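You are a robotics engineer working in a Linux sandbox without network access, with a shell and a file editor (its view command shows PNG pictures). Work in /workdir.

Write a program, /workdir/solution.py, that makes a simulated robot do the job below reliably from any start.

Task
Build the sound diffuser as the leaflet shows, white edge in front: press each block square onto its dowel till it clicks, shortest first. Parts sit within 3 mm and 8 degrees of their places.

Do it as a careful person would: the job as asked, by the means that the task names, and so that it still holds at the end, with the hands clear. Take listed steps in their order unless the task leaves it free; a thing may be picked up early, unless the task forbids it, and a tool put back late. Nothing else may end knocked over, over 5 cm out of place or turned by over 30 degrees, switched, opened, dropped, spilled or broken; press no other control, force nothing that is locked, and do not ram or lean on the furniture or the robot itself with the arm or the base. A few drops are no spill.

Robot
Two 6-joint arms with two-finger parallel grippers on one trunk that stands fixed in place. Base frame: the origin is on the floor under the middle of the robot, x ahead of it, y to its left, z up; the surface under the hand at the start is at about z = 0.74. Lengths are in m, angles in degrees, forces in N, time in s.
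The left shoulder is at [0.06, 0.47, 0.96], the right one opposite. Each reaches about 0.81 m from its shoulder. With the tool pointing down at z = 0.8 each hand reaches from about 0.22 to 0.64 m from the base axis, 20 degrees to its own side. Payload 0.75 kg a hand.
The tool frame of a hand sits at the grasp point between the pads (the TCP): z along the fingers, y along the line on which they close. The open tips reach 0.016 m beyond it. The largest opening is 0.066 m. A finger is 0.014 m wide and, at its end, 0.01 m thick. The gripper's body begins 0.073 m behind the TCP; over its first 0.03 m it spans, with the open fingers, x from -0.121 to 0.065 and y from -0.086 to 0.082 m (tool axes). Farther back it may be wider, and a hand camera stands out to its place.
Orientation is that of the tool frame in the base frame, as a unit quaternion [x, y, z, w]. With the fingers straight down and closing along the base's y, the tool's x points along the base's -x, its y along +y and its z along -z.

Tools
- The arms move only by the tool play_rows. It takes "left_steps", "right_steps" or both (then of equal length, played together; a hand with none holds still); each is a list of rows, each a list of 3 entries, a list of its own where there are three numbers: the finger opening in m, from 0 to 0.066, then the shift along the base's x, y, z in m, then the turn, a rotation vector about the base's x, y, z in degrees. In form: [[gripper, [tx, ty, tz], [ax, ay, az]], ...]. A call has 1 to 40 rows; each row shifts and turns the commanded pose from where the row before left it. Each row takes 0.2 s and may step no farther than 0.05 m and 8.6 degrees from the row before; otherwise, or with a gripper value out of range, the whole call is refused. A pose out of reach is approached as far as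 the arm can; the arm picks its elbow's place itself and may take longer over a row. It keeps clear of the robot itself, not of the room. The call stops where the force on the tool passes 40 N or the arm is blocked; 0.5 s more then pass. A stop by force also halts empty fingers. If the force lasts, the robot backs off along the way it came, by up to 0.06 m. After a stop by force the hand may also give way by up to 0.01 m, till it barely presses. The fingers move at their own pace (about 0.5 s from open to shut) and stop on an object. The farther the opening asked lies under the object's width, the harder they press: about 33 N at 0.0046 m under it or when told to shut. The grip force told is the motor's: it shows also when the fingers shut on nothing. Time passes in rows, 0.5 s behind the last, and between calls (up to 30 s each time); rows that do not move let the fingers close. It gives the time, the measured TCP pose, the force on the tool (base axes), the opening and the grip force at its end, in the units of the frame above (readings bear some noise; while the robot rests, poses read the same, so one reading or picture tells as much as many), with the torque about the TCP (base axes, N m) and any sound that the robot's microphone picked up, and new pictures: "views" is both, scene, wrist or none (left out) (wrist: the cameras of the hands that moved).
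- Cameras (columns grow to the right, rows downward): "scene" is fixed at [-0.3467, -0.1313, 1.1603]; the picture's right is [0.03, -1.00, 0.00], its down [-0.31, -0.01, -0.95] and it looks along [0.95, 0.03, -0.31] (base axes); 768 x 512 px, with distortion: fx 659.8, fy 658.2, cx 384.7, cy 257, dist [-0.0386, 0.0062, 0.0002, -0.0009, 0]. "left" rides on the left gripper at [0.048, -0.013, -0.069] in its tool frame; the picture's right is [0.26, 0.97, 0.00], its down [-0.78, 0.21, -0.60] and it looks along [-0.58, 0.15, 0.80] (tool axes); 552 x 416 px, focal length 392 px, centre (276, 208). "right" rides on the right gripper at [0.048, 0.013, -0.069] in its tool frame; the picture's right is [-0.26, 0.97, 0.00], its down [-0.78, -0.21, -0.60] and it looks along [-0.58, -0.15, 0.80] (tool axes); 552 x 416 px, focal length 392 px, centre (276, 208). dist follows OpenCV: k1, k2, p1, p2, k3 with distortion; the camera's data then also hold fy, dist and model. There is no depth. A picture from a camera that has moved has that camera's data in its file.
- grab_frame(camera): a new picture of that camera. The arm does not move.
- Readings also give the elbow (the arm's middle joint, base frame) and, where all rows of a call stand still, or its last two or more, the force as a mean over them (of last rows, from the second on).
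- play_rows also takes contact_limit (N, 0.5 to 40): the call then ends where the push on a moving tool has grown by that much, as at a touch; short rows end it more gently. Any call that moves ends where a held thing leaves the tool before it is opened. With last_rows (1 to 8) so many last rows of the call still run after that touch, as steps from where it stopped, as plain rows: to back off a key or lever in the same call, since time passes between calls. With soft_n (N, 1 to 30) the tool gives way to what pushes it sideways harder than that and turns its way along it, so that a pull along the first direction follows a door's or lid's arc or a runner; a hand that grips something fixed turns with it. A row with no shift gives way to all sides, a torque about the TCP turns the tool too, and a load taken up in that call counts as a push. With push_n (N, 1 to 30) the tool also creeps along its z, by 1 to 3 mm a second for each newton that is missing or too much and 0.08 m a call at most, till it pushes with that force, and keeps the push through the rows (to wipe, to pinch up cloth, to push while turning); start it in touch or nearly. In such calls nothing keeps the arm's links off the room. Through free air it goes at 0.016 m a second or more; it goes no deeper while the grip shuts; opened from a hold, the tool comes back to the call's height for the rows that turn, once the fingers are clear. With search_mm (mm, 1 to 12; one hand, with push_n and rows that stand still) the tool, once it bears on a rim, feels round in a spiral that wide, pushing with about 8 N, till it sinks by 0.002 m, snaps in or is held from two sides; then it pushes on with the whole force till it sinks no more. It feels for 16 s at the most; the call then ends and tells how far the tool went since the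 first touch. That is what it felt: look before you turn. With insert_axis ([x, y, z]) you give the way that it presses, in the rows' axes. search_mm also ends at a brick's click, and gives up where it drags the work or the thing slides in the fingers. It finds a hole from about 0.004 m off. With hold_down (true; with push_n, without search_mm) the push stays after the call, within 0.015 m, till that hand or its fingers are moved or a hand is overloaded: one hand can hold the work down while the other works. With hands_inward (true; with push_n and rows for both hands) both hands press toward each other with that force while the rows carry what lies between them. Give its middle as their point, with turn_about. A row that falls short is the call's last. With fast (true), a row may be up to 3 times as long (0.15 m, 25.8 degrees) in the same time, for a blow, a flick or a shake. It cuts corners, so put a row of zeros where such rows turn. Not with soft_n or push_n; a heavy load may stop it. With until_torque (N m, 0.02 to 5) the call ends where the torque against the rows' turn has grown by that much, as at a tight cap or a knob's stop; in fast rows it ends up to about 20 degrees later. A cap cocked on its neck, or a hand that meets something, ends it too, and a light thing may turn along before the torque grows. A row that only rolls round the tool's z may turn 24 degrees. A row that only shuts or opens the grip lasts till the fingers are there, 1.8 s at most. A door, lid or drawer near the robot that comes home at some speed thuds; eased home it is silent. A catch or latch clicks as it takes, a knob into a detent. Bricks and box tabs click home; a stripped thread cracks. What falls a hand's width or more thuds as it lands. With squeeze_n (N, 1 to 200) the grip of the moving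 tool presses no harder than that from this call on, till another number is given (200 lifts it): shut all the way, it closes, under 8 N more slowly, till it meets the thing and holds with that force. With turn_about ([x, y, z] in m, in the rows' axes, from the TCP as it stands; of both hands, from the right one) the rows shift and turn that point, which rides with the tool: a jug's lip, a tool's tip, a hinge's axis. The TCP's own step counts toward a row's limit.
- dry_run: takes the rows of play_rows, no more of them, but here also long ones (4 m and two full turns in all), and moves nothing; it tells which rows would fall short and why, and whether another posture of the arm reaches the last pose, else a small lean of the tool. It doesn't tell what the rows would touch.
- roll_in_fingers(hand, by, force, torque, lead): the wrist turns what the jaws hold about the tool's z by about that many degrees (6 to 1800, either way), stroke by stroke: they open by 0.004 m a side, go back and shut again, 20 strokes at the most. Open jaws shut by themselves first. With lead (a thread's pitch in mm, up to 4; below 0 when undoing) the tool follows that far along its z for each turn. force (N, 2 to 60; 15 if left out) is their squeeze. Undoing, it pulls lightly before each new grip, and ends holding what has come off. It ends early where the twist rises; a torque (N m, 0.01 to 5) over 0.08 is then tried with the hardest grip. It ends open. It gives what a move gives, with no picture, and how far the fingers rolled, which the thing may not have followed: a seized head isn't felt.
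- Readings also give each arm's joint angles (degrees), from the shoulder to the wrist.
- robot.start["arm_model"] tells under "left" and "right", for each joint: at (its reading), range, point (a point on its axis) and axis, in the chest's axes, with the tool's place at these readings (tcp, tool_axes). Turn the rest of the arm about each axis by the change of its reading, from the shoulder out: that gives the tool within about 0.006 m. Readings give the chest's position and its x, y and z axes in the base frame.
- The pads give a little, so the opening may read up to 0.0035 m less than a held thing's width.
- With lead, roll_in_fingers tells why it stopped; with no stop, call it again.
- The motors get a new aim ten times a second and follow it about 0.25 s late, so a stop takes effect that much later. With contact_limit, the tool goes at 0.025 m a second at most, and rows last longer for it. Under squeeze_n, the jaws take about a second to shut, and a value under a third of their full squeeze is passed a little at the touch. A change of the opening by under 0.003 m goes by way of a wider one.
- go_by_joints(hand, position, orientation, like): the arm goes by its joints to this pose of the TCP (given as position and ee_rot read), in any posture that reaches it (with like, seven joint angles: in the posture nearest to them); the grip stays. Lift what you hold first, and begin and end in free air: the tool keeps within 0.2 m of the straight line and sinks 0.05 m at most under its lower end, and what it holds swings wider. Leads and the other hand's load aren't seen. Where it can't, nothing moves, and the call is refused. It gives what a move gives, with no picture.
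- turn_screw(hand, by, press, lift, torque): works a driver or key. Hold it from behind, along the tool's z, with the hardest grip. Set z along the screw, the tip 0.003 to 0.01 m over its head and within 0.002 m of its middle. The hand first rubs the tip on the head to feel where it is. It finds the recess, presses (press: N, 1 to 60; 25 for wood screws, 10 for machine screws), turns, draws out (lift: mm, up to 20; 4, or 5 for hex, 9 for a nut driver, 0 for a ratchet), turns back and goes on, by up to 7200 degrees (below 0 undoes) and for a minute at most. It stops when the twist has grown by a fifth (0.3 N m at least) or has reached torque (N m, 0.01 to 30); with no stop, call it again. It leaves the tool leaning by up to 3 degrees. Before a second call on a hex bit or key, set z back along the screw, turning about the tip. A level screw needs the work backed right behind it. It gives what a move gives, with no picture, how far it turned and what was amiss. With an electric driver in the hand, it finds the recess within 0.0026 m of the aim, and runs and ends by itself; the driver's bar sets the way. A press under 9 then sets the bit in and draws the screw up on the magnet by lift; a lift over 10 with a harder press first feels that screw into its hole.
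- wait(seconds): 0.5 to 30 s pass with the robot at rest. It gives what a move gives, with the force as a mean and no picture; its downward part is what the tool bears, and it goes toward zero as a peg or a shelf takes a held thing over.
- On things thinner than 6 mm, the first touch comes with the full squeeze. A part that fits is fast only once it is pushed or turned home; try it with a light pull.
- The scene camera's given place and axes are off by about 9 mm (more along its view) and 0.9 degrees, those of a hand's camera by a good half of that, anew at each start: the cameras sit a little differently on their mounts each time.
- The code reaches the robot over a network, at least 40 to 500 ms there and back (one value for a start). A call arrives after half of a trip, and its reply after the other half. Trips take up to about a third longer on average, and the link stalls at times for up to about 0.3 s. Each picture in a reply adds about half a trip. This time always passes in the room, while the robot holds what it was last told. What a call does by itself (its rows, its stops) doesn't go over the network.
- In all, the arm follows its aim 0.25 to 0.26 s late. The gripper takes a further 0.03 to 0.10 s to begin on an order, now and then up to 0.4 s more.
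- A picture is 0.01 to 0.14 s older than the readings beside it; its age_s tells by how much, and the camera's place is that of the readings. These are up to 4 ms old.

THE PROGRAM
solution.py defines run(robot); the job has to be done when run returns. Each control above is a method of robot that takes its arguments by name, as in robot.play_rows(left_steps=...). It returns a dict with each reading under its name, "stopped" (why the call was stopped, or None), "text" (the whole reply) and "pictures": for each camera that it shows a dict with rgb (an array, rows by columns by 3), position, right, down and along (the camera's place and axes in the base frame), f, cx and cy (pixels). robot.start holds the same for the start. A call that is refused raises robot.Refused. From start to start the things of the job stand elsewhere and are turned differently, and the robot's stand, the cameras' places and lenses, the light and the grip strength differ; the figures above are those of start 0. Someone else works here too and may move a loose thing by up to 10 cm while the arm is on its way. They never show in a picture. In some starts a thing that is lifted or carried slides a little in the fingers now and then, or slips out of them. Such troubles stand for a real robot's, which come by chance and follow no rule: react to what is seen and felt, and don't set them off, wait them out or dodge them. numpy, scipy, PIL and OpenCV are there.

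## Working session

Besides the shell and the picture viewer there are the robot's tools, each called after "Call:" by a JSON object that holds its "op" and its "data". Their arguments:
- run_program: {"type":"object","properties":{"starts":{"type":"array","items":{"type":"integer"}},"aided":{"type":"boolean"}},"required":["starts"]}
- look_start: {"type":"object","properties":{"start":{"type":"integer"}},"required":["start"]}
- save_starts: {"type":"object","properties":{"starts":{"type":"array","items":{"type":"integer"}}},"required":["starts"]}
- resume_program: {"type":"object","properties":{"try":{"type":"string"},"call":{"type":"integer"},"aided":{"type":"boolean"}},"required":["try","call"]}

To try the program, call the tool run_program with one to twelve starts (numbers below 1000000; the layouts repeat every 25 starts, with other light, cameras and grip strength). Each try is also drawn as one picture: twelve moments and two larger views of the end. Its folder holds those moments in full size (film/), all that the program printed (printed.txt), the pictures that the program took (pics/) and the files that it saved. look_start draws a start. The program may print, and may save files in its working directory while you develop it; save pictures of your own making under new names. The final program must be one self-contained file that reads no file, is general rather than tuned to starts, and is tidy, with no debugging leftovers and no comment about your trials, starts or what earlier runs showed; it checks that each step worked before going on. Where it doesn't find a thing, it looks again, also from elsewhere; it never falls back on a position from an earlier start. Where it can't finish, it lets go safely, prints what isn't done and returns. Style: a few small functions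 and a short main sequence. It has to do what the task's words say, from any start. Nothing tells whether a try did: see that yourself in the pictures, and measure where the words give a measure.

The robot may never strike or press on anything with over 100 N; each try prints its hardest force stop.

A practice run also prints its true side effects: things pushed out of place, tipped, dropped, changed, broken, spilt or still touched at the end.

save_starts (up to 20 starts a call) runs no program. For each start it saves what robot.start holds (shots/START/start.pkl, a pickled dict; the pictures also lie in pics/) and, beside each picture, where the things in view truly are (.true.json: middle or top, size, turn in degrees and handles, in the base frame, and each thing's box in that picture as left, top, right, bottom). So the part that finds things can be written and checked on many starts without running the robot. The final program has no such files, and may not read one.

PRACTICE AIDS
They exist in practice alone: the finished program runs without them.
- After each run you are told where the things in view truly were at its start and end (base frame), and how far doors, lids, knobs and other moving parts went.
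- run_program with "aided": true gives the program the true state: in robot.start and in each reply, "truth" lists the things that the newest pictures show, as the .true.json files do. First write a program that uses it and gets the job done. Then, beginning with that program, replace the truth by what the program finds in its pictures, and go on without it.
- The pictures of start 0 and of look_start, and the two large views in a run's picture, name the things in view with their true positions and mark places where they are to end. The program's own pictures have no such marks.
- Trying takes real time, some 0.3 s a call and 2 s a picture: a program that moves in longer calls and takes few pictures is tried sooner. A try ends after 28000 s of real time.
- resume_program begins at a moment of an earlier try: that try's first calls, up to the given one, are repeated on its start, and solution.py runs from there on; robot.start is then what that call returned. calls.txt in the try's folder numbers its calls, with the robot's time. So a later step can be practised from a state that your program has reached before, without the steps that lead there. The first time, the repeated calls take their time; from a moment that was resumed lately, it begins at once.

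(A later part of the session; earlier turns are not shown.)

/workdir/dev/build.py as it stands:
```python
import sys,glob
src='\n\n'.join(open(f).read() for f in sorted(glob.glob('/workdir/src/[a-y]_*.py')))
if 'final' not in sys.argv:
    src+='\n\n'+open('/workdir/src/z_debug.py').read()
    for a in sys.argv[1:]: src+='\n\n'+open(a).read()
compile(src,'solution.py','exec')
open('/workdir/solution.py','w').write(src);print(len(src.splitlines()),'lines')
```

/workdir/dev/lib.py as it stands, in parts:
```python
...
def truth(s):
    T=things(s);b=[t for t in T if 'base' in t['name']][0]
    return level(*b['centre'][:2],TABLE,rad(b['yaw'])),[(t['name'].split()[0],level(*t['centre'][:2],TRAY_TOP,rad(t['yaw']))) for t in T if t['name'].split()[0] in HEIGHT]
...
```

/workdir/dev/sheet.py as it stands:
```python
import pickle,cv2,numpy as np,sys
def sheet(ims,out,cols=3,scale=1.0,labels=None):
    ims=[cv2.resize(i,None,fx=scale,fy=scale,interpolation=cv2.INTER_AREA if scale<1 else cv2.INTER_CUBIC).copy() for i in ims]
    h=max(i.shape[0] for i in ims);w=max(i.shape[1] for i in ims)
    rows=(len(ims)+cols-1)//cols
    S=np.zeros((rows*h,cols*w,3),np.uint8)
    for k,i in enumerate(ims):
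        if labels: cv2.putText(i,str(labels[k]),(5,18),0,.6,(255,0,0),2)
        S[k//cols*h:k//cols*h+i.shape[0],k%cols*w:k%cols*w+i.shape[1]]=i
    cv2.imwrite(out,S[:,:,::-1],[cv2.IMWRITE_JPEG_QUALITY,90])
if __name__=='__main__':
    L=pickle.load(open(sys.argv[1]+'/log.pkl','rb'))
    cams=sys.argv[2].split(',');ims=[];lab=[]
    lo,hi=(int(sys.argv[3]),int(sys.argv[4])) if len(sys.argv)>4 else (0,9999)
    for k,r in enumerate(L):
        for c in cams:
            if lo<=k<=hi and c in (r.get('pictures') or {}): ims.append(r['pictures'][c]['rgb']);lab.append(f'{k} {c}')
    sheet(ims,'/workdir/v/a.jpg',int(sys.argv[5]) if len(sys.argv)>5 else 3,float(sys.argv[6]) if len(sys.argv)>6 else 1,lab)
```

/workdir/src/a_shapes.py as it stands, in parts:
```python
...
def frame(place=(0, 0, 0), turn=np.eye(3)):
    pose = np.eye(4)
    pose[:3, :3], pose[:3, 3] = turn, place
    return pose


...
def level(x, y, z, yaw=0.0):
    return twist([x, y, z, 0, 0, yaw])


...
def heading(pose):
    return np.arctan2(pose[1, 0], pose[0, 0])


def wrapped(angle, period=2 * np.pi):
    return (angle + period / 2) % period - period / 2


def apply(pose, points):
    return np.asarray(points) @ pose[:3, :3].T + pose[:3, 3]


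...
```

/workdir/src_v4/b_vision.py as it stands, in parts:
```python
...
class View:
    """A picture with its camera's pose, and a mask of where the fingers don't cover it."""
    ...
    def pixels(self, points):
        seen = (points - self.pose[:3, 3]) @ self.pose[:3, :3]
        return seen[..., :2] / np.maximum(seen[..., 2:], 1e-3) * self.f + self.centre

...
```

View /workdir/shots/3/pics/000_scene.png

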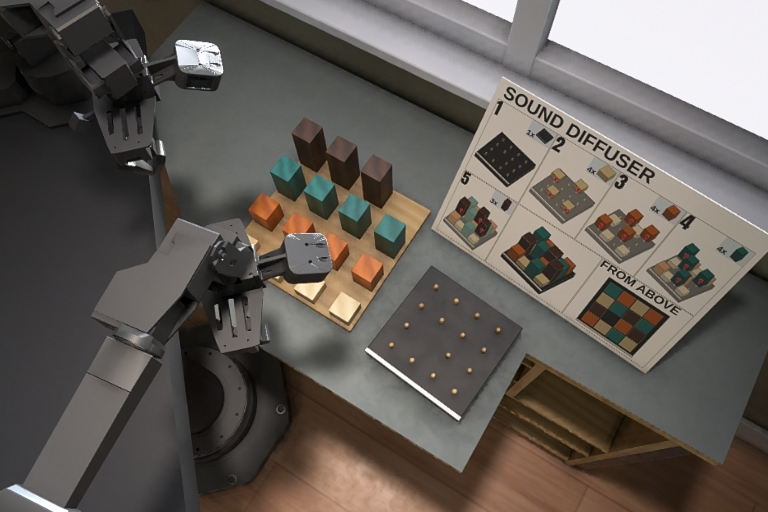

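```bash
cd /workdir/dev; cat > t_leaf.py <<'E'
from lib import *
ims=[]
for s in range(25):
    base,bl=truth(s)
    sh=np.mean([p[:2,3] for k,p in bl if k=='short'],0) if any(k=='short' for k,p in bl) else None
    yaw=np.median([wrapped(heading(p)-heading(base),np.pi/2) for k,p in bl])+heading(base)
    F=level(*base[:3,3],yaw)
    S=pickle.load(open(f'/workdir/shots/{s}/start.pkl','rb'));p=S['pictures']['scene']
    v=View(p,frame(p['position'],np.transpose([p['right'],p['down'],p['along']])))
    xs,us=np.meshgrid(np.arange(.08,.40,.0013),np.arange(.22,-.04,-.0013))
    P=np.stack([xs,.14+us*.5,us*.866],-1)
    ims.append(cv2.remap(v.rgb,np.float32(v.pixels(apply(F,P))),None,cv2.INTER_CUBIC))
sheet(ims,'/workdir/v/a.jpg',5,1,list(map(str,range(25))))
E
python t_leaf.py
```

```text
(no output)
```

View /workdir/v/a.jpg

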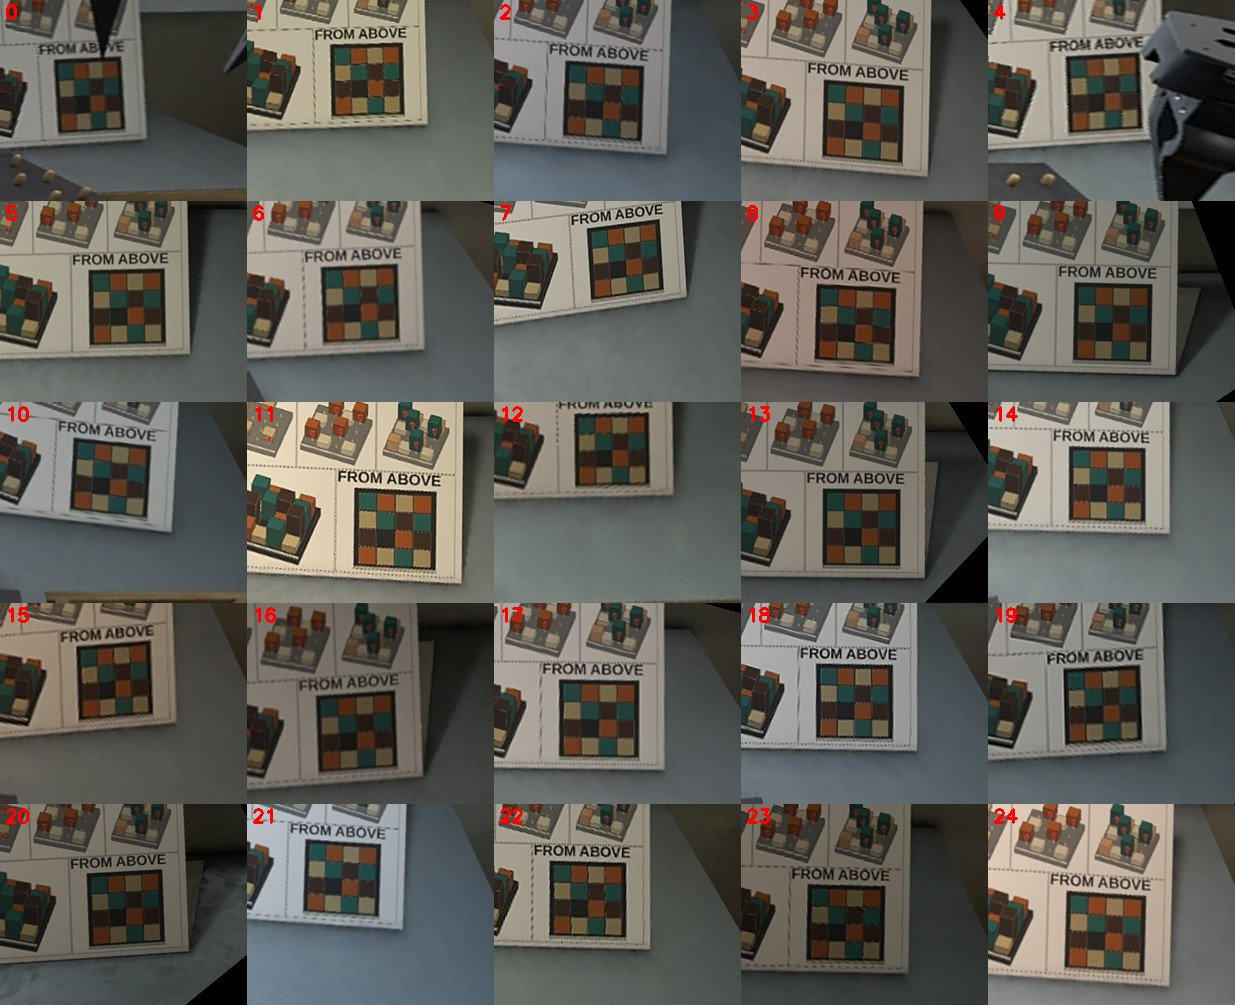

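```bash
cd /workdir; python dev/build.py final; awk 'length>120' solution.py | wc -l; grep -n "open(\|pickle\|imwrite\|truth" solution.py | head; python -c "import solution" && echo ok; md5sum solution.py
```

```text
1460 lines
0
ok
55b7c95e8097cbeba990ae1df3e71407  solution.py
```

Call:
{"op": "run_program", "data": {"starts": [215,218,219,220,222,223,201,202,204,206,209,212]}}

```text
start 215: the program ran to its end; ended at 1014 s after 559 calls; force stops 0; side effects: none; picture: runs/030_start215/film.png
truly, at the start (base frame, m): diffuser base middle [0.577, -0.135, 0.761], turned -50.0 degrees; low block middle [0.337, 0.13, 0.774], turned -45.0 degrees; short block middle [0.288, 0.081, 0.761], turned -45.0 degrees; tall block middle [0.386, 0.179, 0.786], turned -45.0 degrees; short block middle [0.337, 0.033, 0.761], turned -45.0 degrees; long block middle [0.435, 0.228, 0.799], turned -45.0 degrees; low block middle [0.386, 0.081, 0.774], turned -45.0 degrees; long block middle [0.484, 0.179, 0.799], turned -45.0 degrees; short block middle [0.386, -0.016, 0.761], turned -45.0 degrees; tall block middle [0.435, 0.13, 0.786], turned -45.0 degrees; long block middle [0.532, 0.13, 0.799], turned -45.0 degrees; tall block middle [0.484, 0.081, 0.786], turned -45.0 degrees; tall block middle [0.532, 0.033, 0.786], turned -45.0 degrees; low block middle [0.435, 0.033, 0.774], turned -45.0 degrees; short block middle [0.435, -0.065, 0.761], turned -45.0 degrees; low block middle [0.484, -0.016, 0.774], turned -45.0 degrees
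truly, at the end (base frame, m): diffuser base middle [0.577, -0.135, 0.761], turned -50.0 degrees; low block middle [0.492, -0.128, 0.793], turned -50.0 degrees; short block middle [0.553, -0.076, 0.781], turned -50.0 degrees; tall block middle [0.544, -0.189, 0.806], turned -140.0 degrees; short block middle [0.636, -0.112, 0.781], turned -50.0 degrees; long block middle [0.523, -0.102, 0.818], turned -50.0 degrees; low block middle [0.575, -0.163, 0.793], turned -50.0 degrees; long block middle [0.6, -0.194, 0.818], turned -50.0 degrees; short block middle [0.518, -0.159, 0.781], turned -140.0 degrees; tall block middle [0.579, -0.107, 0.806], turned -50.0 degrees; long block middle [0.605, -0.137, 0.818], turned -50.0 degrees; tall block middle [0.631, -0.168, 0.806], turned -50.0 degrees; tall block middle [0.584, -0.05, 0.806], turned -50.0 degrees; low block middle [0.61, -0.081, 0.793], turned -50.0 degrees; short block middle [0.57, -0.22, 0.781], turned -50.0 degrees; low block middle [0.661, -0.142, 0.793], turned -50.0 degrees
15 of 15 blocks are pressed on.

start 218: the program ran to its end; ended at 979 s after 509 calls; force stops 0; side effects: none; picture: runs/030_start218/film.png
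truly, at the start (base frame, m): diffuser base middle [0.577, -0.22, 0.761], turned -41.0 degrees; low block middle [0.337, 0.059, 0.774], turned -45.0 degrees; short block middle [0.288, 0.011, 0.761], turned -45.0 degrees; tall block middle [0.386, 0.108, 0.786], turned -45.0 degrees; short block middle [0.337, -0.038, 0.761], turned -45.0 degrees; long block middle [0.435, 0.157, 0.799], turned -45.0 degrees; low block middle [0.386, 0.011, 0.774], turned -45.0 degrees; long block middle [0.484, 0.108, 0.799], turned -45.0 degrees; short block middle [0.386, -0.087, 0.761], turned -45.0 degrees; tall block middle [0.435, 0.059, 0.786], turned -45.0 degrees; long block middle [0.532, 0.059, 0.799], turned -45.0 degrees; tall block middle [0.484, 0.011, 0.786], turned -45.0 degrees; tall block middle [0.532, -0.038, 0.786], turned -45.0 degrees; low block middle [0.435, -0.038, 0.774], turned -45.0 degrees; short block middle [0.435, -0.136, 0.761], turned -45.0 degrees; low block middle [0.484, -0.087, 0.774], turned -45.0 degrees
truly, at the end (base frame, m): diffuser base middle [0.577, -0.22, 0.761], turned -41.0 degrees; low block middle [0.492, -0.226, 0.793], turned -42.0 degrees; short block middle [0.522, -0.252, 0.781], turned -131.0 degrees; tall block middle [0.552, -0.279, 0.806], turned -41.0 degrees; short block middle [0.582, -0.305, 0.781], turned -41.0 degrees; long block middle [0.518, -0.196, 0.818], turned -42.0 degrees; low block middle [0.578, -0.249, 0.793], turned -42.0 degrees; long block middle [0.608, -0.275, 0.818], turned -42.0 degrees; short block middle [0.545, -0.166, 0.781], turned -41.0 degrees; tall block middle [0.575, -0.192, 0.806], turned -41.0 degrees; long block middle [0.605, -0.219, 0.818], turned -42.0 degrees; tall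 block middle [0.571, -0.136, 0.806], turned -42.0 degrees; tall block middle [0.635, -0.245, 0.806], turned -42.0 degrees; low block middle [0.601, -0.162, 0.793], turned -41.0 degrees; short block middle [0.631, -0.189, 0.781], turned -42.0 degrees; low block middle [0.661, -0.215, 0.793], turned -42.0 degrees
15 of 15 blocks are pressed on.

start 219: the program ran to its end; ended at 907 s after 519 calls; force stops 0; side effects: none; picture: runs/030_start219/film.png
truly, at the start (base frame, m): diffuser base middle [0.589, -0.196, 0.761], turned -48.0 degrees; low block middle [0.337, 0.059, 0.774], turned -45.0 degrees; tall block middle [0.386, 0.108, 0.786], turned -45.0 degrees; short block middle [0.337, -0.038, 0.761], turned -45.0 degrees; long block middle [0.435, 0.157, 0.799], turned -45.0 degrees; low block middle [0.386, 0.011, 0.774], turned -45.0 degrees; long block middle [0.484, 0.108, 0.799], turned -45.0 degrees; short block middle [0.386, -0.087, 0.761], turned -45.0 degrees; tall block middle [0.435, 0.059, 0.786], turned -45.0 degrees; long block middle [0.532, 0.059, 0.799], turned -45.0 degrees; tall block middle [0.484, 0.011, 0.786], turned -45.0 degrees; tall block middle [0.532, -0.038, 0.786], turned -45.0 degrees; low block middle [0.435, -0.038, 0.774], turned -45.0 degrees; short block middle [0.435, -0.136, 0.761], turned -45.0 degrees; low block middle [0.484, -0.087, 0.774], turned -45.0 degrees; block board middle [0.435, 0.011, 0.744], turned -45.0 degrees
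truly, at the end (base frame, m): diffuser base middle [0.589, -0.196, 0.761], turned -48.0 degrees; low block middle [0.504, -0.191, 0.793], turned -48.0 degrees; short block middle [0.647, -0.171, 0.781], turned -49.0 degrees; tall block middle [0.558, -0.251, 0.806], turned -49.0 degrees; short block middle [0.531, -0.221, 0.781], turned -138.0 degrees; long block middle [0.534, -0.164, 0.818], turned -49.0 degrees; low block middle [0.587, -0.224, 0.793], turned -48.0 degrees; long block middle [0.617, -0.198, 0.818], turned -49.0 degrees; short block middle [0.584, -0.281, 0.781], turned -49.0 degrees; tall block middle [0.591, -0.168, 0.806], turned -49.0 degrees; long block middle [0.614, -0.254, 0.818], turned -48.0 degrees; tall block middle [0.594, -0.111, 0.806], turned -48.0 degrees; tall block middle [0.644, -0.228, 0.806], turned -48.0 degrees; low block middle [0.621, -0.141, 0.793], turned -49.0 degrees; short block middle [0.564, -0.138, 0.781], turned -48.0 degrees; low block middle [0.674, -0.201, 0.793], turned -49.0 degrees
Trouble: the block is not in the fingers
15 of 15 blocks are pressed on.

start 220: the program ran to its end; ended at 1085 s after 546 calls; force stops 0; side effects: none; picture: runs/030_start220/film.png
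truly, at the start (base frame, m): diffuser base middle [0.576, -0.231, 0.761], turned -40.0 degrees; low block middle [0.343, 0.072, 0.774], turned -46.0 degrees; short block middle [0.294, 0.024, 0.761], turned -46.0 degrees; tall block middle [0.392, 0.12, 0.786], turned -46.0 degrees; short block middle [0.342, -0.026, 0.761], turned -46.0 degrees; long block middle [0.441, 0.169, 0.799], turned -46.0 degrees; low block middle [0.391, 0.023, 0.774], turned -46.0 degrees; long block middle [0.49, 0.119, 0.799], turned -46.0 degrees; short block middle [0.39, -0.075, 0.761], turned -46.0 degrees; tall block middle [0.44, 0.071, 0.786], turned -46.0 degrees; long block middle [0.538, 0.07, 0.799], turned -46.0 degrees; tall block middle [0.489, 0.022, 0.786], turned -46.0 degrees; tall block middle [0.537, -0.027, 0.786], turned -46.0 degrees; low block middle [0.44, -0.027, 0.774], turned -46.0 degrees; short block middle [0.439, -0.124, 0.761], turned -46.0 degrees; low block middle [0.488, -0.076, 0.774], turned -46.0 degrees
truly, at the end (base frame, m): diffuser base middle [0.576, -0.231, 0.761], turned -40.0 degrees; low block middle [0.492, -0.238, 0.793], turned -40.0 degrees; short block middle [0.522, -0.264, 0.781], turned -130.0 degrees; tall block middle [0.553, -0.29, 0.806], turned -40.0 degrees; short block middle [0.583, -0.315, 0.781], turned -40.0 degrees; long block middle [0.517, -0.207, 0.818], turned -40.0 degrees; low block middle [0.579, -0.259, 0.793], turned -40.0 degrees; long block middle [0.604, -0.228, 0.818], turned -40.0 degrees; short block middle [0.543, -0.177, 0.781], turned -40.0 degrees; tall block middle [0.574, -0.203, 0.806], turned -40.0 degrees; long block middle [0.609, -0.285, 0.818], turned -40.0 degrees; tall block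 middle [0.569, -0.146, 0.806], turned -40.0 degrees; tall block middle [0.635, -0.254, 0.806], turned -40.0 degrees; low block middle [0.599, -0.172, 0.793], turned -40.0 degrees; short block middle [0.63, -0.198, 0.781], turned -40.0 degrees; low block middle [0.661, -0.223, 0.793], turned -41.0 degrees
15 of 15 blocks are pressed on.

start 222: the program ran to its end; ended at 1137 s after 630 calls; force stops 0; side effects: none; picture: runs/030_start222/film.png
truly, at the start (base frame, m): diffuser base middle [0.592, -0.133, 0.761], turned -49.0 degrees; low block middle [0.376, 0.173, 0.774], turned -43.0 degrees; short block middle [0.329, 0.122, 0.761], turned -43.0 degrees; tall block middle [0.422, 0.223, 0.786], turned -43.0 degrees; short block middle [0.379, 0.075, 0.761], turned -43.0 degrees; long block middle [0.469, 0.274, 0.799], turned -43.0 degrees; low block middle [0.426, 0.126, 0.774], turned -43.0 degrees; long block middle [0.52, 0.227, 0.799], turned -43.0 degrees; short block middle [0.43, 0.028, 0.761], turned -43.0 degrees; tall block middle [0.473, 0.176, 0.786], turned -43.0 degrees; long block middle [0.571, 0.18, 0.799], turned -43.0 degrees; tall block middle [0.524, 0.13, 0.786], turned -43.0 degrees; tall block middle [0.574, 0.083, 0.786], turned -43.0 degrees; low block middle [0.477, 0.079, 0.774], turned -43.0 degrees; short block middle [0.481, -0.019, 0.761], turned -43.0 degrees; low block middle [0.528, 0.032, 0.774], turned -43.0 degrees
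truly, at the end (base frame, m): diffuser base middle [0.594, -0.131, 0.761], turned -49.0 degrees; low block middle [0.509, -0.126, 0.793], turned -138.0 degrees; short block middle [0.536, -0.156, 0.781], turned -139.0 degrees; tall block middle [0.6, -0.047, 0.806], turned -138.0 degrees; short block middle [0.589, -0.216, 0.781], turned -49.0 degrees; long block middle [0.54, -0.1, 0.818], turned -49.0 degrees; low block middle [0.592, -0.16, 0.793], turned -49.0 degrees; long block middle [0.619, -0.19, 0.818], turned -49.0 degrees; short block middle [0.652, -0.107, 0.781], turned -49.0 degrees; tall block middle [0.596, -0.103, 0.806], turned -139.0 degrees; long block middle [0.622, -0.133, 0.818], turned -49.0 degrees; tall block middle [0.649, -0.163, 0.806], turned -139.0 degrees; tall block middle [0.562, -0.186, 0.806], turned -49.0 degrees; low block middle [0.626, -0.077, 0.793], turned -50.0 degrees; short block middle [0.57, -0.073, 0.781], turned -48.0 degrees; low block middle [0.679, -0.137, 0.793], turned -49.0 degrees
15 of 15 blocks are pressed on.

start 223: the program ran to its end; ended at 1248 s after 697 calls; force stops 0; side effects: none; picture: runs/030_start223/film.png
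truly, at the start (base frame, m): diffuser base middle [0.6, -0.058, 0.761], turned -54.0 degrees; low block middle [0.328, 0.201, 0.774], turned -45.0 degrees; short block middle [0.28, 0.152, 0.761], turned -45.0 degrees; tall block middle [0.377, 0.25, 0.786], turned -45.0 degrees; short block middle [0.328, 0.103, 0.761], turned -45.0 degrees; long block middle [0.426, 0.299, 0.799], turned -45.0 degrees; low block middle [0.377, 0.152, 0.774], turned -45.0 degrees; long block middle [0.474, 0.25, 0.799], turned -45.0 degrees; short block middle [0.377, 0.055, 0.761], turned -45.0 degrees; tall block middle [0.426, 0.201, 0.786], turned -45.0 degrees; long block middle [0.523, 0.201, 0.799], turned -45.0 degrees; tall block middle [0.475, 0.152, 0.786], turned -45.0 degrees; tall block middle [0.524, 0.104, 0.786], turned -45.0 degrees; low block middle [0.426, 0.103, 0.774], turned -45.0 degrees; short block middle [0.421, -0.009, 0.761], turned 102.0 degrees; low block middle [0.475, 0.055, 0.774], turned -45.0 degrees
truly, at the end (base frame, m): diffuser base middle [0.575, -0.081, 0.761], turned -57.0 degrees; low block middle [0.492, -0.064, 0.793], turned 33.0 degrees; short block middle [0.559, -0.02, 0.781], turned -56.0 degrees; tall block middle [0.625, -0.12, 0.806], turned -147.0 degrees; short block middle [0.636, -0.065, 0.781], turned -57.0 degrees; long block middle [0.591, -0.142, 0.818], turned -57.0 degrees; low block middle [0.569, -0.109, 0.793], turned -57.0 degrees; long block middle [0.525, -0.042, 0.818], turned -57.0 degrees; short block middle [0.514, -0.097, 0.781], turned 34.0 degrees; tall block middle [0.581, -0.053, 0.806], turned -147.0 degrees; long block middle [0.603, -0.087, 0.818], turned -57.0 degrees; tall block middle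 [0.536, -0.131, 0.806], turned -147.0 degrees; tall block middle [0.592, 0.002, 0.806], turned -56.0 degrees; low block middle [0.658, -0.098, 0.793], turned -57.0 degrees; short block middle [0.558, -0.164, 0.781], turned 123.0 degrees; low block middle [0.614, -0.031, 0.793], turned -57.0 degrees
15 of 15 blocks are pressed on.

start 201: the program ran to its end; ended at 1221 s after 596 calls; force stops 0; side effects: none; picture: runs/030_start201/film.png
truly, at the start (base frame, m): diffuser base middle [0.554, -0.143, 0.761], turned -57.0 degrees; low block middle [0.332, 0.137, 0.774], turned -45.0 degrees; short block middle [0.283, 0.088, 0.761], turned -45.0 degrees; tall block middle [0.38, 0.186, 0.786], turned -45.0 degrees; short block middle [0.332, 0.04, 0.761], turned -45.0 degrees; long block middle [0.429, 0.235, 0.799], turned -45.0 degrees; low block middle [0.381, 0.089, 0.774], turned -45.0 degrees; long block middle [0.478, 0.187, 0.799], turned -45.0 degrees; short block middle [0.381, -0.009, 0.761], turned -45.0 degrees; tall block middle [0.429, 0.138, 0.786], turned -45.0 degrees; long block middle [0.527, 0.138, 0.799], turned -45.0 degrees; tall block middle [0.478, 0.089, 0.786], turned -45.0 degrees; tall block middle [0.527, 0.04, 0.786], turned -45.0 degrees; low block middle [0.43, 0.04, 0.774], turned -45.0 degrees; short block middle [0.43, -0.058, 0.761], turned -45.0 degrees; low block middle [0.479, -0.009, 0.774], turned -45.0 degrees
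truly, at the end (base frame, m): diffuser base middle [0.554, -0.143, 0.761], turned -56.0 degrees; low block middle [0.471, -0.126, 0.793], turned -57.0 degrees; short block middle [0.493, -0.16, 0.781], turned 33.0 degrees; tall block middle [0.515, -0.193, 0.806], turned -147.0 degrees; short block middle [0.537, -0.226, 0.781], turned -57.0 degrees; long block middle [0.504, -0.104, 0.818], turned -57.0 degrees; low block middle [0.548, -0.171, 0.793], turned -57.0 degrees; long block middle [0.57, -0.204, 0.818], turned -57.0 degrees; short block middle [0.537, -0.082, 0.781], turned -57.0 degrees; tall block middle [0.56, -0.115, 0.806], turned -147.0 degrees; long block middle [0.582, -0.149, 0.818], turned -57.0 degrees; tall block middle [0.604, -0.182, 0.806], turned -57.0 degrees; tall block middle [0.571, -0.06, 0.806], turned -57.0 degrees; low block middle [0.593, -0.093, 0.793], turned -56.0 degrees; short block middle [0.615, -0.127, 0.781], turned -57.0 degrees; low block middle [0.637, -0.16, 0.793], turned -57.0 degrees
15 of 15 blocks are pressed on.

start 202: the program ran to its end; ended at 1020 s after 541 calls; force stops 0; side effects: none; picture: runs/030_start202/film.png
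truly, at the start (base frame, m): diffuser base middle [0.573, -0.13, 0.761], turned -53.0 degrees; low block middle [0.326, 0.128, 0.774], turned -45.0 degrees; short block middle [0.277, 0.08, 0.761], turned -45.0 degrees; tall block middle [0.375, 0.177, 0.786], turned -45.0 degrees; short block middle [0.326, 0.031, 0.761], turned -45.0 degrees; long block middle [0.425, 0.225, 0.799], turned -45.0 degrees; low block middle [0.375, 0.079, 0.774], turned -45.0 degrees; long block middle [0.473, 0.176, 0.799], turned -45.0 degrees; short block middle [0.374, -0.018, 0.761], turned -45.0 degrees; tall block middle [0.424, 0.128, 0.786], turned -45.0 degrees; long block middle [0.521, 0.127, 0.799], turned -45.0 degrees; tall block middle [0.472, 0.079, 0.786], turned -45.0 degrees; tall block middle [0.521, 0.03, 0.786], turned -45.0 degrees; low block middle [0.423, 0.03, 0.774], turned -45.0 degrees; short block middle [0.423, -0.067, 0.761], turned -45.0 degrees; low block middle [0.472, -0.019, 0.774], turned -45.0 degrees
truly, at the end (base frame, m): diffuser base middle [0.573, -0.13, 0.761], turned -53.0 degrees; low block middle [0.657, -0.142, 0.793], turned -53.0 degrees; short block middle [0.513, -0.151, 0.781], turned -143.0 degrees; tall block middle [0.537, -0.183, 0.806], turned -143.0 degrees; short block middle [0.561, -0.214, 0.781], turned -53.0 degrees; long block middle [0.521, -0.095, 0.818], turned -53.0 degrees; low block middle [0.489, -0.119, 0.793], turned -53.0 degrees; long block middle [0.593, -0.19, 0.818], turned -53.0 degrees; short block middle [0.633, -0.11, 0.781], turned -53.0 degrees; tall block middle [0.577, -0.102, 0.806], turned -53.0 degrees; long block middle [0.601, -0.134, 0.818], turned -53.0 degrees; tall block middle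 [0.625, -0.166, 0.806], turned -53.0 degrees; tall block middle [0.585, -0.046, 0.806], turned -53.0 degrees; low block middle [0.569, -0.158, 0.793], turned -53.0 degrees; short block middle [0.553, -0.07, 0.781], turned -53.0 degrees; low block middle [0.609, -0.078, 0.793], turned -53.0 degrees
15 of 15 blocks are pressed on.

start 204: the program ran to its end; ended at 1184 s after 569 calls; force stops 0; side effects: none; picture: runs/030_start204/film.png
truly, at the start (base frame, m): diffuser base middle [0.6, -0.128, 0.761], turned -46.0 degrees; low block middle [0.337, 0.13, 0.774], turned -45.0 degrees; short block middle [0.288, 0.081, 0.761], turned -45.0 degrees; tall block middle [0.386, 0.179, 0.786], turned -45.0 degrees; short block middle [0.337, 0.033, 0.761], turned -45.0 degrees; long block middle [0.435, 0.228, 0.799], turned -45.0 degrees; low block middle [0.386, 0.081, 0.774], turned -45.0 degrees; long block middle [0.484, 0.179, 0.799], turned -45.0 degrees; short block middle [0.386, -0.016, 0.761], turned -45.0 degrees; tall block middle [0.435, 0.13, 0.786], turned -45.0 degrees; long block middle [0.532, 0.13, 0.799], turned -45.0 degrees; tall block middle [0.484, 0.081, 0.786], turned -45.0 degrees; tall block middle [0.532, 0.033, 0.786], turned -45.0 degrees; low block middle [0.435, 0.033, 0.774], turned -45.0 degrees; short block middle [0.435, -0.065, 0.761], turned -45.0 degrees; low block middle [0.484, -0.016, 0.774], turned -45.0 degrees
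truly, at the end (base frame, m): diffuser base middle [0.601, -0.127, 0.761], turned -46.0 degrees; low block middle [0.63, -0.071, 0.793], turned -46.0 degrees; short block middle [0.544, -0.155, 0.781], turned -136.0 degrees; tall block middle [0.571, -0.183, 0.806], turned -137.0 degrees; short block middle [0.599, -0.212, 0.781], turned -47.0 degrees; long block middle [0.545, -0.098, 0.818], turned -46.0 degrees; low block middle [0.686, -0.129, 0.793], turned -46.0 degrees; long block middle [0.628, -0.184, 0.818], turned -47.0 degrees; short block middle [0.574, -0.07, 0.781], turned -46.0 degrees; tall block middle [0.601, -0.099, 0.806], turned -46.0 degrees; long block middle [0.629, -0.128, 0.818], turned -46.0 degrees; tall block middle [0.657, -0.157, 0.806], turned -47.0 degrees; tall block middle [0.603, -0.043, 0.806], turned -47.0 degrees; low block middle [0.516, -0.126, 0.793], turned -46.0 degrees; low block middle [0.6, -0.156, 0.793], turned -46.0 degrees; block board middle [0.435, 0.081, 0.744], turned -45.0 degrees
15 of 15 blocks are pressed on.

start 206: the program ran to its end; ended at 1146 s after 560 calls; force stops 0; side effects: none; picture: runs/030_start206/film.png
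truly, at the start (base frame, m): diffuser base middle [0.611, -0.168, 0.761], turned -34.0 degrees; low block middle [0.341, 0.071, 0.774], turned -47.0 degrees; short block middle [0.29, 0.023, 0.761], turned -47.0 degrees; tall block middle [0.391, 0.118, 0.786], turned -47.0 degrees; short block middle [0.338, -0.027, 0.761], turned -47.0 degrees; long block middle [0.441, 0.165, 0.799], turned -47.0 degrees; low block middle [0.388, 0.02, 0.774], turned -47.0 degrees; long block middle [0.488, 0.115, 0.799], turned -47.0 degrees; short block middle [0.385, -0.077, 0.761], turned -47.0 degrees; tall block middle [0.438, 0.068, 0.786], turned -47.0 degrees; long block middle [0.536, 0.065, 0.799], turned -47.0 degrees; tall block middle [0.485, 0.017, 0.786], turned -47.0 degrees; tall block middle [0.533, -0.033, 0.786], turned -47.0 degrees; low block middle [0.435, -0.03, 0.774], turned -47.0 degrees; short block middle [0.432, -0.127, 0.761], turned -47.0 degrees; low block middle [0.482, -0.08, 0.774], turned -47.0 degrees
truly, at the end (base frame, m): diffuser base middle [0.612, -0.169, 0.761], turned -34.0 degrees; low block middle [0.696, -0.152, 0.793], turned -34.0 degrees; short block middle [0.562, -0.208, 0.781], turned -124.0 degrees; tall block middle [0.596, -0.23, 0.806], turned -33.0 degrees; short block middle [0.629, -0.252, 0.781], turned -34.0 degrees; long block middle [0.551, -0.152, 0.818], turned -33.0 degrees; low block middle [0.629, -0.108, 0.793], turned -34.0 degrees; long block middle [0.651, -0.219, 0.818], turned -33.0 degrees; short block middle [0.574, -0.119, 0.781], turned -34.0 degrees; tall block middle [0.607, -0.141, 0.806], turned -34.0 degrees; long block middle [0.64, -0.163, 0.818], turned -33.0 degrees; tall block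 middle [0.596, -0.086, 0.806], turned -34.0 degrees; tall block middle [0.673, -0.186, 0.806], turned -34.0 degrees; low block middle [0.618, -0.197, 0.793], turned -33.0 degrees; short block middle [0.662, -0.13, 0.781], turned -124.0 degrees; low block middle [0.529, -0.186, 0.793], turned -33.0 degrees
Trouble: the right hand has come down on something
15 of 15 blocks are pressed on.

start 209: the program ran to its end; ended at 1009 s after 537 calls; force stops 0; side effects: none; picture: runs/030_start209/film.png
truly, at the start (base frame, m): diffuser base middle [0.591, -0.201, 0.761], turned -44.0 degrees; low block middle [0.337, 0.059, 0.774], turned -45.0 degrees; short block middle [0.288, 0.011, 0.761], turned -45.0 degrees; tall block middle [0.386, 0.108, 0.786], turned -45.0 degrees; short block middle [0.337, -0.038, 0.761], turned -45.0 degrees; long block middle [0.435, 0.157, 0.799], turned -45.0 degrees; low block middle [0.386, 0.011, 0.774], turned -45.0 degrees; long block middle [0.484, 0.108, 0.799], turned -45.0 degrees; short block middle [0.386, -0.087, 0.761], turned -45.0 degrees; tall block middle [0.435, 0.059, 0.786], turned -45.0 degrees; long block middle [0.532, 0.059, 0.799], turned -45.0 degrees; tall block middle [0.484, 0.011, 0.786], turned -45.0 degrees; tall block middle [0.532, -0.038, 0.786], turned -45.0 degrees; low block middle [0.435, -0.038, 0.774], turned -45.0 degrees; short block middle [0.435, -0.136, 0.761], turned -45.0 degrees; low block middle [0.484, -0.087, 0.774], turned -45.0 degrees
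truly, at the end (base frame, m): diffuser base middle [0.591, -0.201, 0.761], turned -44.0 degrees; low block middle [0.676, -0.199, 0.793], turned -44.0 degrees; short block middle [0.535, -0.231, 0.781], turned -134.0 degrees; tall block middle [0.564, -0.259, 0.806], turned -44.0 degrees; short block middle [0.593, -0.286, 0.781], turned -44.0 degrees; long block middle [0.534, -0.175, 0.818], turned -43.0 degrees; low block middle [0.506, -0.204, 0.793], turned -43.0 degrees; long block middle [0.62, -0.257, 0.818], turned -44.0 degrees; short block middle [0.561, -0.146, 0.781], turned -44.0 degrees; tall block middle [0.59, -0.173, 0.806], turned -43.0 degrees; long block middle [0.619, -0.201, 0.818], turned -44.0 degrees; tall block middle [0.589, -0.117, 0.806], turned -44.0 degrees; tall block middle [0.648, -0.228, 0.806], turned -44.0 degrees; low block middle [0.591, -0.23, 0.793], turned -44.0 degrees; short block middle [0.647, -0.172, 0.781], turned -44.0 degrees; low block middle [0.618, -0.144, 0.793], turned -44.0 degrees
15 of 15 blocks are pressed on.

start 212: the program ran to its end; ended at 1697 s after 723 calls; force stops 0; side effects: none; picture: runs/030_start212/film.png
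truly, at the start (base frame, m): diffuser base middle [0.546, -0.076, 0.761], turned -48.0 degrees; low block middle [0.337, 0.201, 0.774], turned -45.0 degrees; short block middle [0.288, 0.152, 0.761], turned -45.0 degrees; tall block middle [0.386, 0.25, 0.786], turned -45.0 degrees; short block middle [0.337, 0.103, 0.761], turned -45.0 degrees; long block middle [0.435, 0.298, 0.799], turned -45.0 degrees; low block middle [0.386, 0.152, 0.774], turned -45.0 degrees; long block middle [0.484, 0.25, 0.799], turned -45.0 degrees; short block middle [0.386, 0.054, 0.761], turned -45.0 degrees; tall block middle [0.435, 0.201, 0.786], turned -45.0 degrees; long block middle [0.532, 0.201, 0.799], turned -45.0 degrees; tall block middle [0.484, 0.152, 0.786], turned -45.0 degrees; tall block middle [0.532, 0.103, 0.786], turned -45.0 degrees; low block middle [0.435, 0.103, 0.774], turned -45.0 degrees; short block middle [0.435, 0.006, 0.761], turned -45.0 degrees; low block middle [0.484, 0.054, 0.774], turned -45.0 degrees
truly, at the end (base frame, m): diffuser base middle [0.544, -0.077, 0.761], turned -48.0 degrees; low block middle [0.459, -0.072, 0.793], turned -139.0 degrees; short block middle [0.539, -0.162, 0.781], turned -49.0 degrees; tall block middle [0.599, -0.109, 0.806], turned -138.0 degrees; short block middle [0.519, -0.019, 0.781], turned -48.0 degrees; long block middle [0.569, -0.135, 0.818], turned -48.0 degrees; low block middle [0.542, -0.105, 0.793], turned -138.0 degrees; long block middle [0.572, -0.079, 0.818], turned -48.0 degrees; short block middle [0.602, -0.052, 0.781], turned -48.0 degrees; tall block middle [0.546, -0.049, 0.806], turned -139.0 degrees; long block middle [0.489, -0.045, 0.818], turned -48.0 degrees; tall block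 middle [0.512, -0.132, 0.806], turned -139.0 degrees; tall block middle [0.549, 0.008, 0.806], turned -49.0 degrees; low block middle [0.576, -0.022, 0.793], turned -50.0 degrees; short block middle [0.486, -0.102, 0.781], turned -138.0 degrees; low block middle [0.629, -0.082, 0.793], turned -48.0 degrees
Trouble: a short block is not where it was
15 of 15 blocks are pressed on.
```

```bash
cd /workdir; ls runs/030_start204; ls runs/030_start204/film; ls runs/030_start204/pics | tail -4; tail -3 runs/030_start204/calls.txt | cut -c1-200
```

```text
calls.txt
film
film.png
pics
printed.txt
solution.py
00_0s.png
01_54s.png
02_98s.png
03_154s.png
04_229s.png
05_287s.png
06_405s.png
07_501s.png
08_689s.png
09_945s.png
10_1049s.png
11_1184s.png
596_right.json
596_right.png
620_right.json
620_right.png
567 1175.9 s play_rows
568 1178.8 s play_rows
569 1183.6 s play_rows
```

View /workdir/runs/030_start204/film.png

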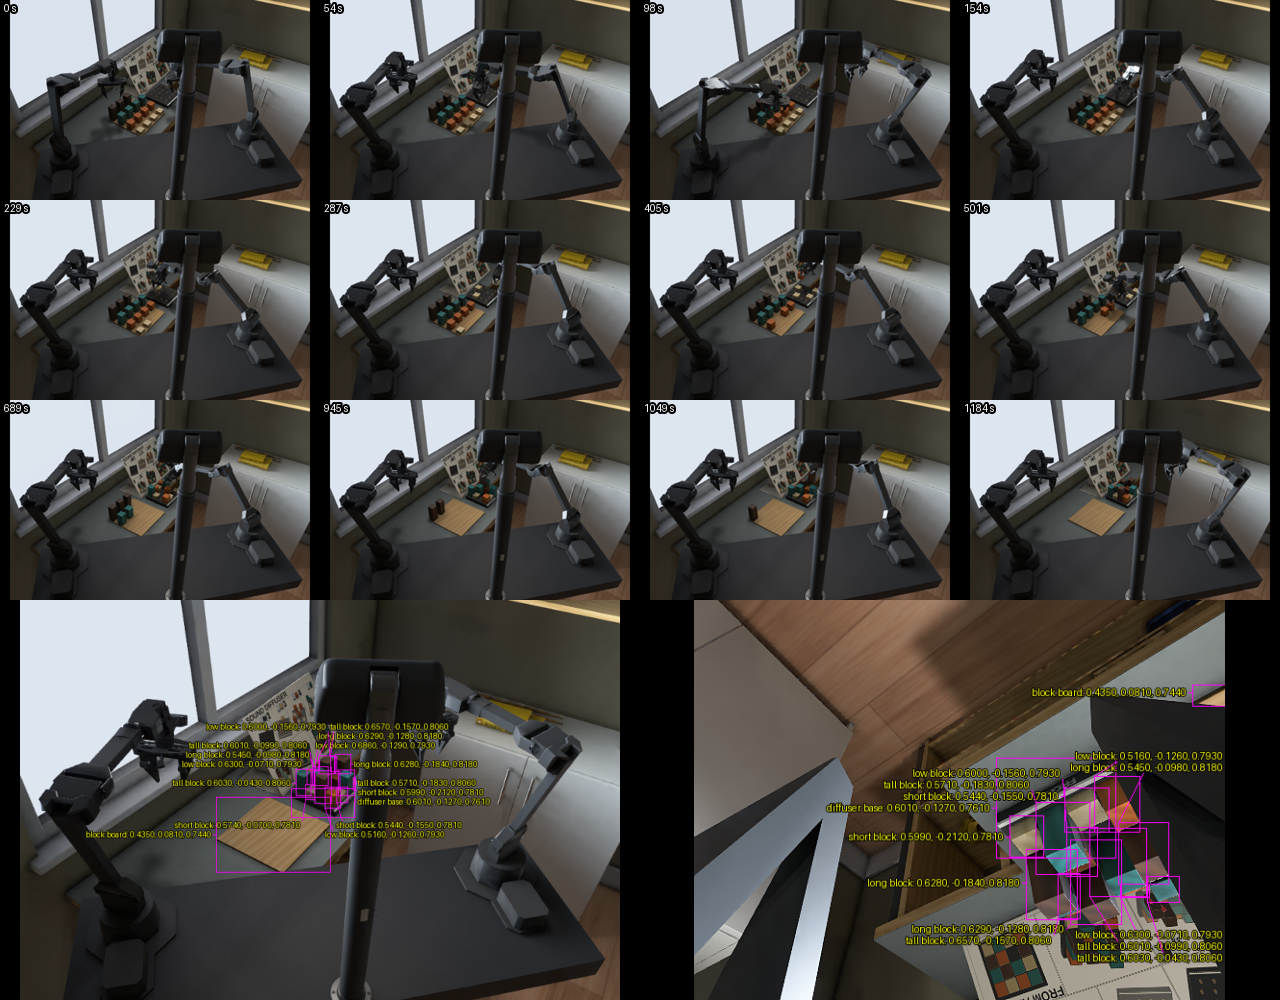

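```bash
cd /workdir; cat > dev/judge2.py <<'E'
import sys,numpy as np
PLAN=[l.split() for l in "tall low short low|short tall long tall|long - low long|low short tall short".split('|')]
Z={781:'short',793:'low',806:'tall',818:'long'}
for line in sys.stdin:
    name,base,*bl=[p.split() for p in line.strip().split(';')]
    bx,by,a=map(float,base);R=np.array([[np.cos(np.radians(a)),np.sin(np.radians(a))],[-np.sin(np.radians(a)),np.cos(np.radians(a))]])
    ok=set();bad=[];wo=wy=0
    for x,y,z,t in (map(float,b) for b in bl):
        p=R@[x-bx,y-by];col,row=int(round(p[0]/40+1.5)),int(round(1.5-p[1]/40))
        off=np.hypot(p[0]-(col-1.5)*40,p[1]-(1.5-row)*40);dy=abs((t-a+45)%90-45);wo=max(wo,off);wy=max(wy,dy)
        if 0<=col<4 and 0<=row<4 and PLAN[row][col]==Z.get(int(z)) and off<3 and dy<=8: ok.add((row,col))
        else: bad.append((x,y,z,t))
    print(name[0],len(ok),'ok; worst %.1f mm %.0f deg'%(wo,wy),bad,[(r,c) for r in range(4) for c in range(4) if PLAN[r][c]!='-' and (r,c) not in ok])
E
python dev/judge2.py <<'E'
215;577 -135 -50;492 -128 793 -50;553 -76 781 -50;544 -189 806 -140;636 -112 781 -50;523 -102 818 -50;575 -163 793 -50;600 -194 818 -50;518 -159 781 -140;579 -107 806 -50;605 -137 818 -50;631 -168 806 -50;584 -50 806 -50;610 -81 793 -50;570 -220 781 -50;661 -142 793 -50
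218;577 -220 -41;492 -226 793 -42;522 -252 781 -131;552 -279 806 -41;582 -305 781 -41;518 -196 818 -42;578 -249 793 -42;608 -275 818 -42;545 -166 781 -41;575 -192 806 -41;605 -219 818 -42;571 -136 806 -42;635 -245 806 -42;601 -162 793 -41;631 -189 781 -42;661 -215 793 -42
219;589 -196 -48;504 -191 793 -48;647 -171 781 -49;558 -251 806 -49;531 -221 781 -138;534 -164 818 -49;587 -224 793 -48;617 -198 818 -49;584 -281 781 -49;591 -168 806 -49;614 -254 818 -48;594 -111 806 -48;644 -228 806 -48;621 -141 793 -49;564 -138 781 -48;674 -201 793 -49
220;576 -231 -40;492 -238 793 -40;522 -264 781 -130;553 -290 806 -40;583 -315 781 -40;517 -207 818 -40;579 -259 793 -40;604 -228 818 -40;543 -177 781 -40;574 -203 806 -40;609 -285 818 -40;569 -146 806 -40;635 -254 806 -40;599 -172 793 -40;630 -198 781 -40;661 -223 793 -41
222;594 -131 -49;509 -126 793 -138;536 -156 781 -139;600 -47 806 -138;589 -216 781 -49;540 -100 818 -49;592 -160 793 -49;619 -190 818 -49;652 -107 781 -49;596 -103 806 -139;622 -133 818 -49;649 -163 806 -139;562 -186 806 -49;626 -77 793 -50;570 -73 781 -48;679 -137 793 -49
223;575 -81 -57;492 -64 793 33;559 -20 781 -56;625 -120 806 -147;636 -65 781 -57;591 -142 818 -57;569 -109 793 -57;525 -42 818 -57;514 -97 781 34;581 -53 806 -147;603 -87 818 -57;536 -131 806 -147;592 2 806 -56;658 -98 793 -57;558 -164 781 123;614 -31 793 -57
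201;554 -143 -56;471 -126 793 -57;493 -160 781 33;515 -193 806 -147;537 -226 781 -57;504 -104 818 -57;548 -171 793 -57;570 -204 818 -57;537 -82 781 -57;560 -115 806 -147;582 -149 818 -57;604 -182 806 -57;571 -60 806 -57;593 -93 793 -56;615 -127 781 -57;637 -160 793 -57
202;573 -130 -53;657 -142 793 -53;513 -151 781 -143;537 -183 806 -143;561 -214 781 -53;521 -95 818 -53;489 -119 793 -53;593 -190 818 -53;633 -110 781 -53;577 -102 806 -53;601 -134 818 -53;625 -166 806 -53;585 -46 806 -53;569 -158 793 -53;553 -70 781 -53;609 -78 793 -53
204;601 -127 -46;630 -71 793 -46;544 -155 781 -136;571 -183 806 -137;599 -212 781 -47;545 -98 818 -46;686 -129 793 -46;628 -184 818 -47;574 -70 781 -46;601 -99 806 -46;629 -128 818 -46;657 -157 806 -47;603 -43 806 -47;516 -126 793 -46;600 -156 793 -46
206;612 -169 -34;696 -152 793 -34;562 -208 781 -124;596 -230 806 -33;629 -252 781 -34;551 -152 818 -33;629 -108 793 -34;651 -219 818 -33;574 -119 781 -34;607 -141 806 -34;640 -163 818 -33;596 -86 806 -34;673 -186 806 -34;618 -197 793 -33;662 -130 781 -124;529 -186 793 -33
209;591 -201 -44;676 -199 793 -44;535 -231 781 -134;564 -259 806 -44;593 -286 781 -44;534 -175 818 -43;506 -204 793 -43;620 -257 818 -44;561 -146 781 -44;590 -173 806 -43;619 -201 818 -44;589 -117 806 -44;648 -228 806 -44;591 -230 793 -44;647 -172 781 -44;618 -144 793 -44
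212;544 -77 -48;459 -72 793 -139;539 -162 781 -49;599 -109 806 -138;519 -19 781 -48;569 -135 818 -48;542 -105 793 -138;572 -79 818 -48;602 -52 781 -48;546 -49 806 -139;489 -45 818 -48;512 -132 806 -139;549 8 806 -49;576 -22 793 -50;486 -102 781 -138;629 -82 793 -48
E
cd runs/030_start204/pics; ls *_right.png | tr '\n' ' ' | sed 's/_right.png//g'; echo; cd ../..; head -5 030_start206/calls.txt; awk '{ $1="";$2="";$3=""; print}' 030_start206/calls.txt | sort | uniq -c | sort -rn | head
```

```text
215 15 ok; worst 0.8 mm 0 deg [] []
218 15 ok; worst 1.3 mm 1 deg [] []
219 15 ok; worst 0.8 mm 1 deg [] []
220 15 ok; worst 0.8 mm 1 deg [] []
222 15 ok; worst 1.2 mm 1 deg [] []
223 15 ok; worst 0.7 mm 1 deg [] []
201 15 ok; worst 1.0 mm 1 deg [] []
202 15 ok; worst 0.9 mm 0 deg [] []
204 14 ok; worst 1.0 mm 1 deg [] [(0, 2)]
206 15 ok; worst 1.1 mm 1 deg [] []
209 15 ok; worst 1.5 mm 1 deg [] []
212 15 ok; worst 0.8 mm 2 deg [] []
000 003 004 006 008 009 011 012 014 016 018 035 037 042 055 073 074 079 094 107 108 113 128 141 142 147 161 175 176 180 191 208 209 212 223 232 238 239 243 253 268 269 272 283 298 299 301 309 328 329 332 340 359 360 362 369 418 419 421 429 443 471 472 473 479 525 526 527 533 554 584 585 586 592 596 620 
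1 8.3 s play_rows
2 13.1 s play_rows
3 17.8 s play_rows
4 23.6 s play_rows
5 28.0 s play_rows
    560    play_rows
```

```bash
cd /workdir/runs/030_start204/pics; python - <<'E'
import cv2,numpy as np
ims=[cv2.imread(f'{n}_right.png') for n in ('176','472','620')]
cv2.imwrite('/workdir/v/a.jpg',np.hstack(ims))
E
```

```text
(no output)
```

View /workdir/v/a.jpg

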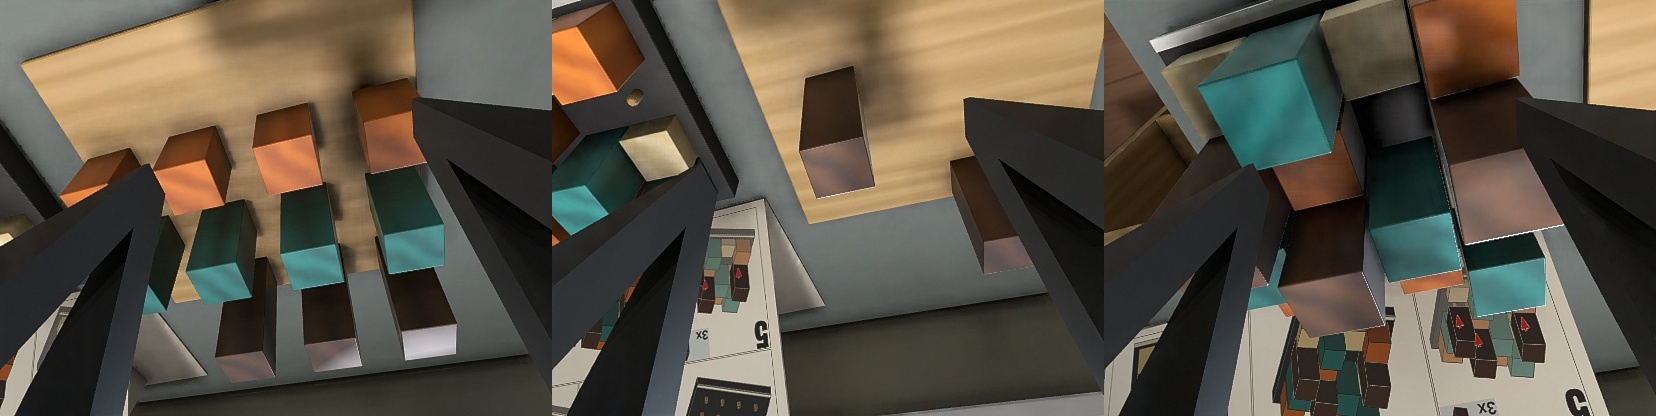

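```bash
cd /workdir/runs/030_start204/pics; python - <<'E'
import cv2,numpy as np
ims=[cv2.imread(f'{n}_right.png') for n in ('175','328','418')]
cv2.imwrite('/workdir/v/a.jpg',np.hstack(ims))
E
```

```text
(no output)
```

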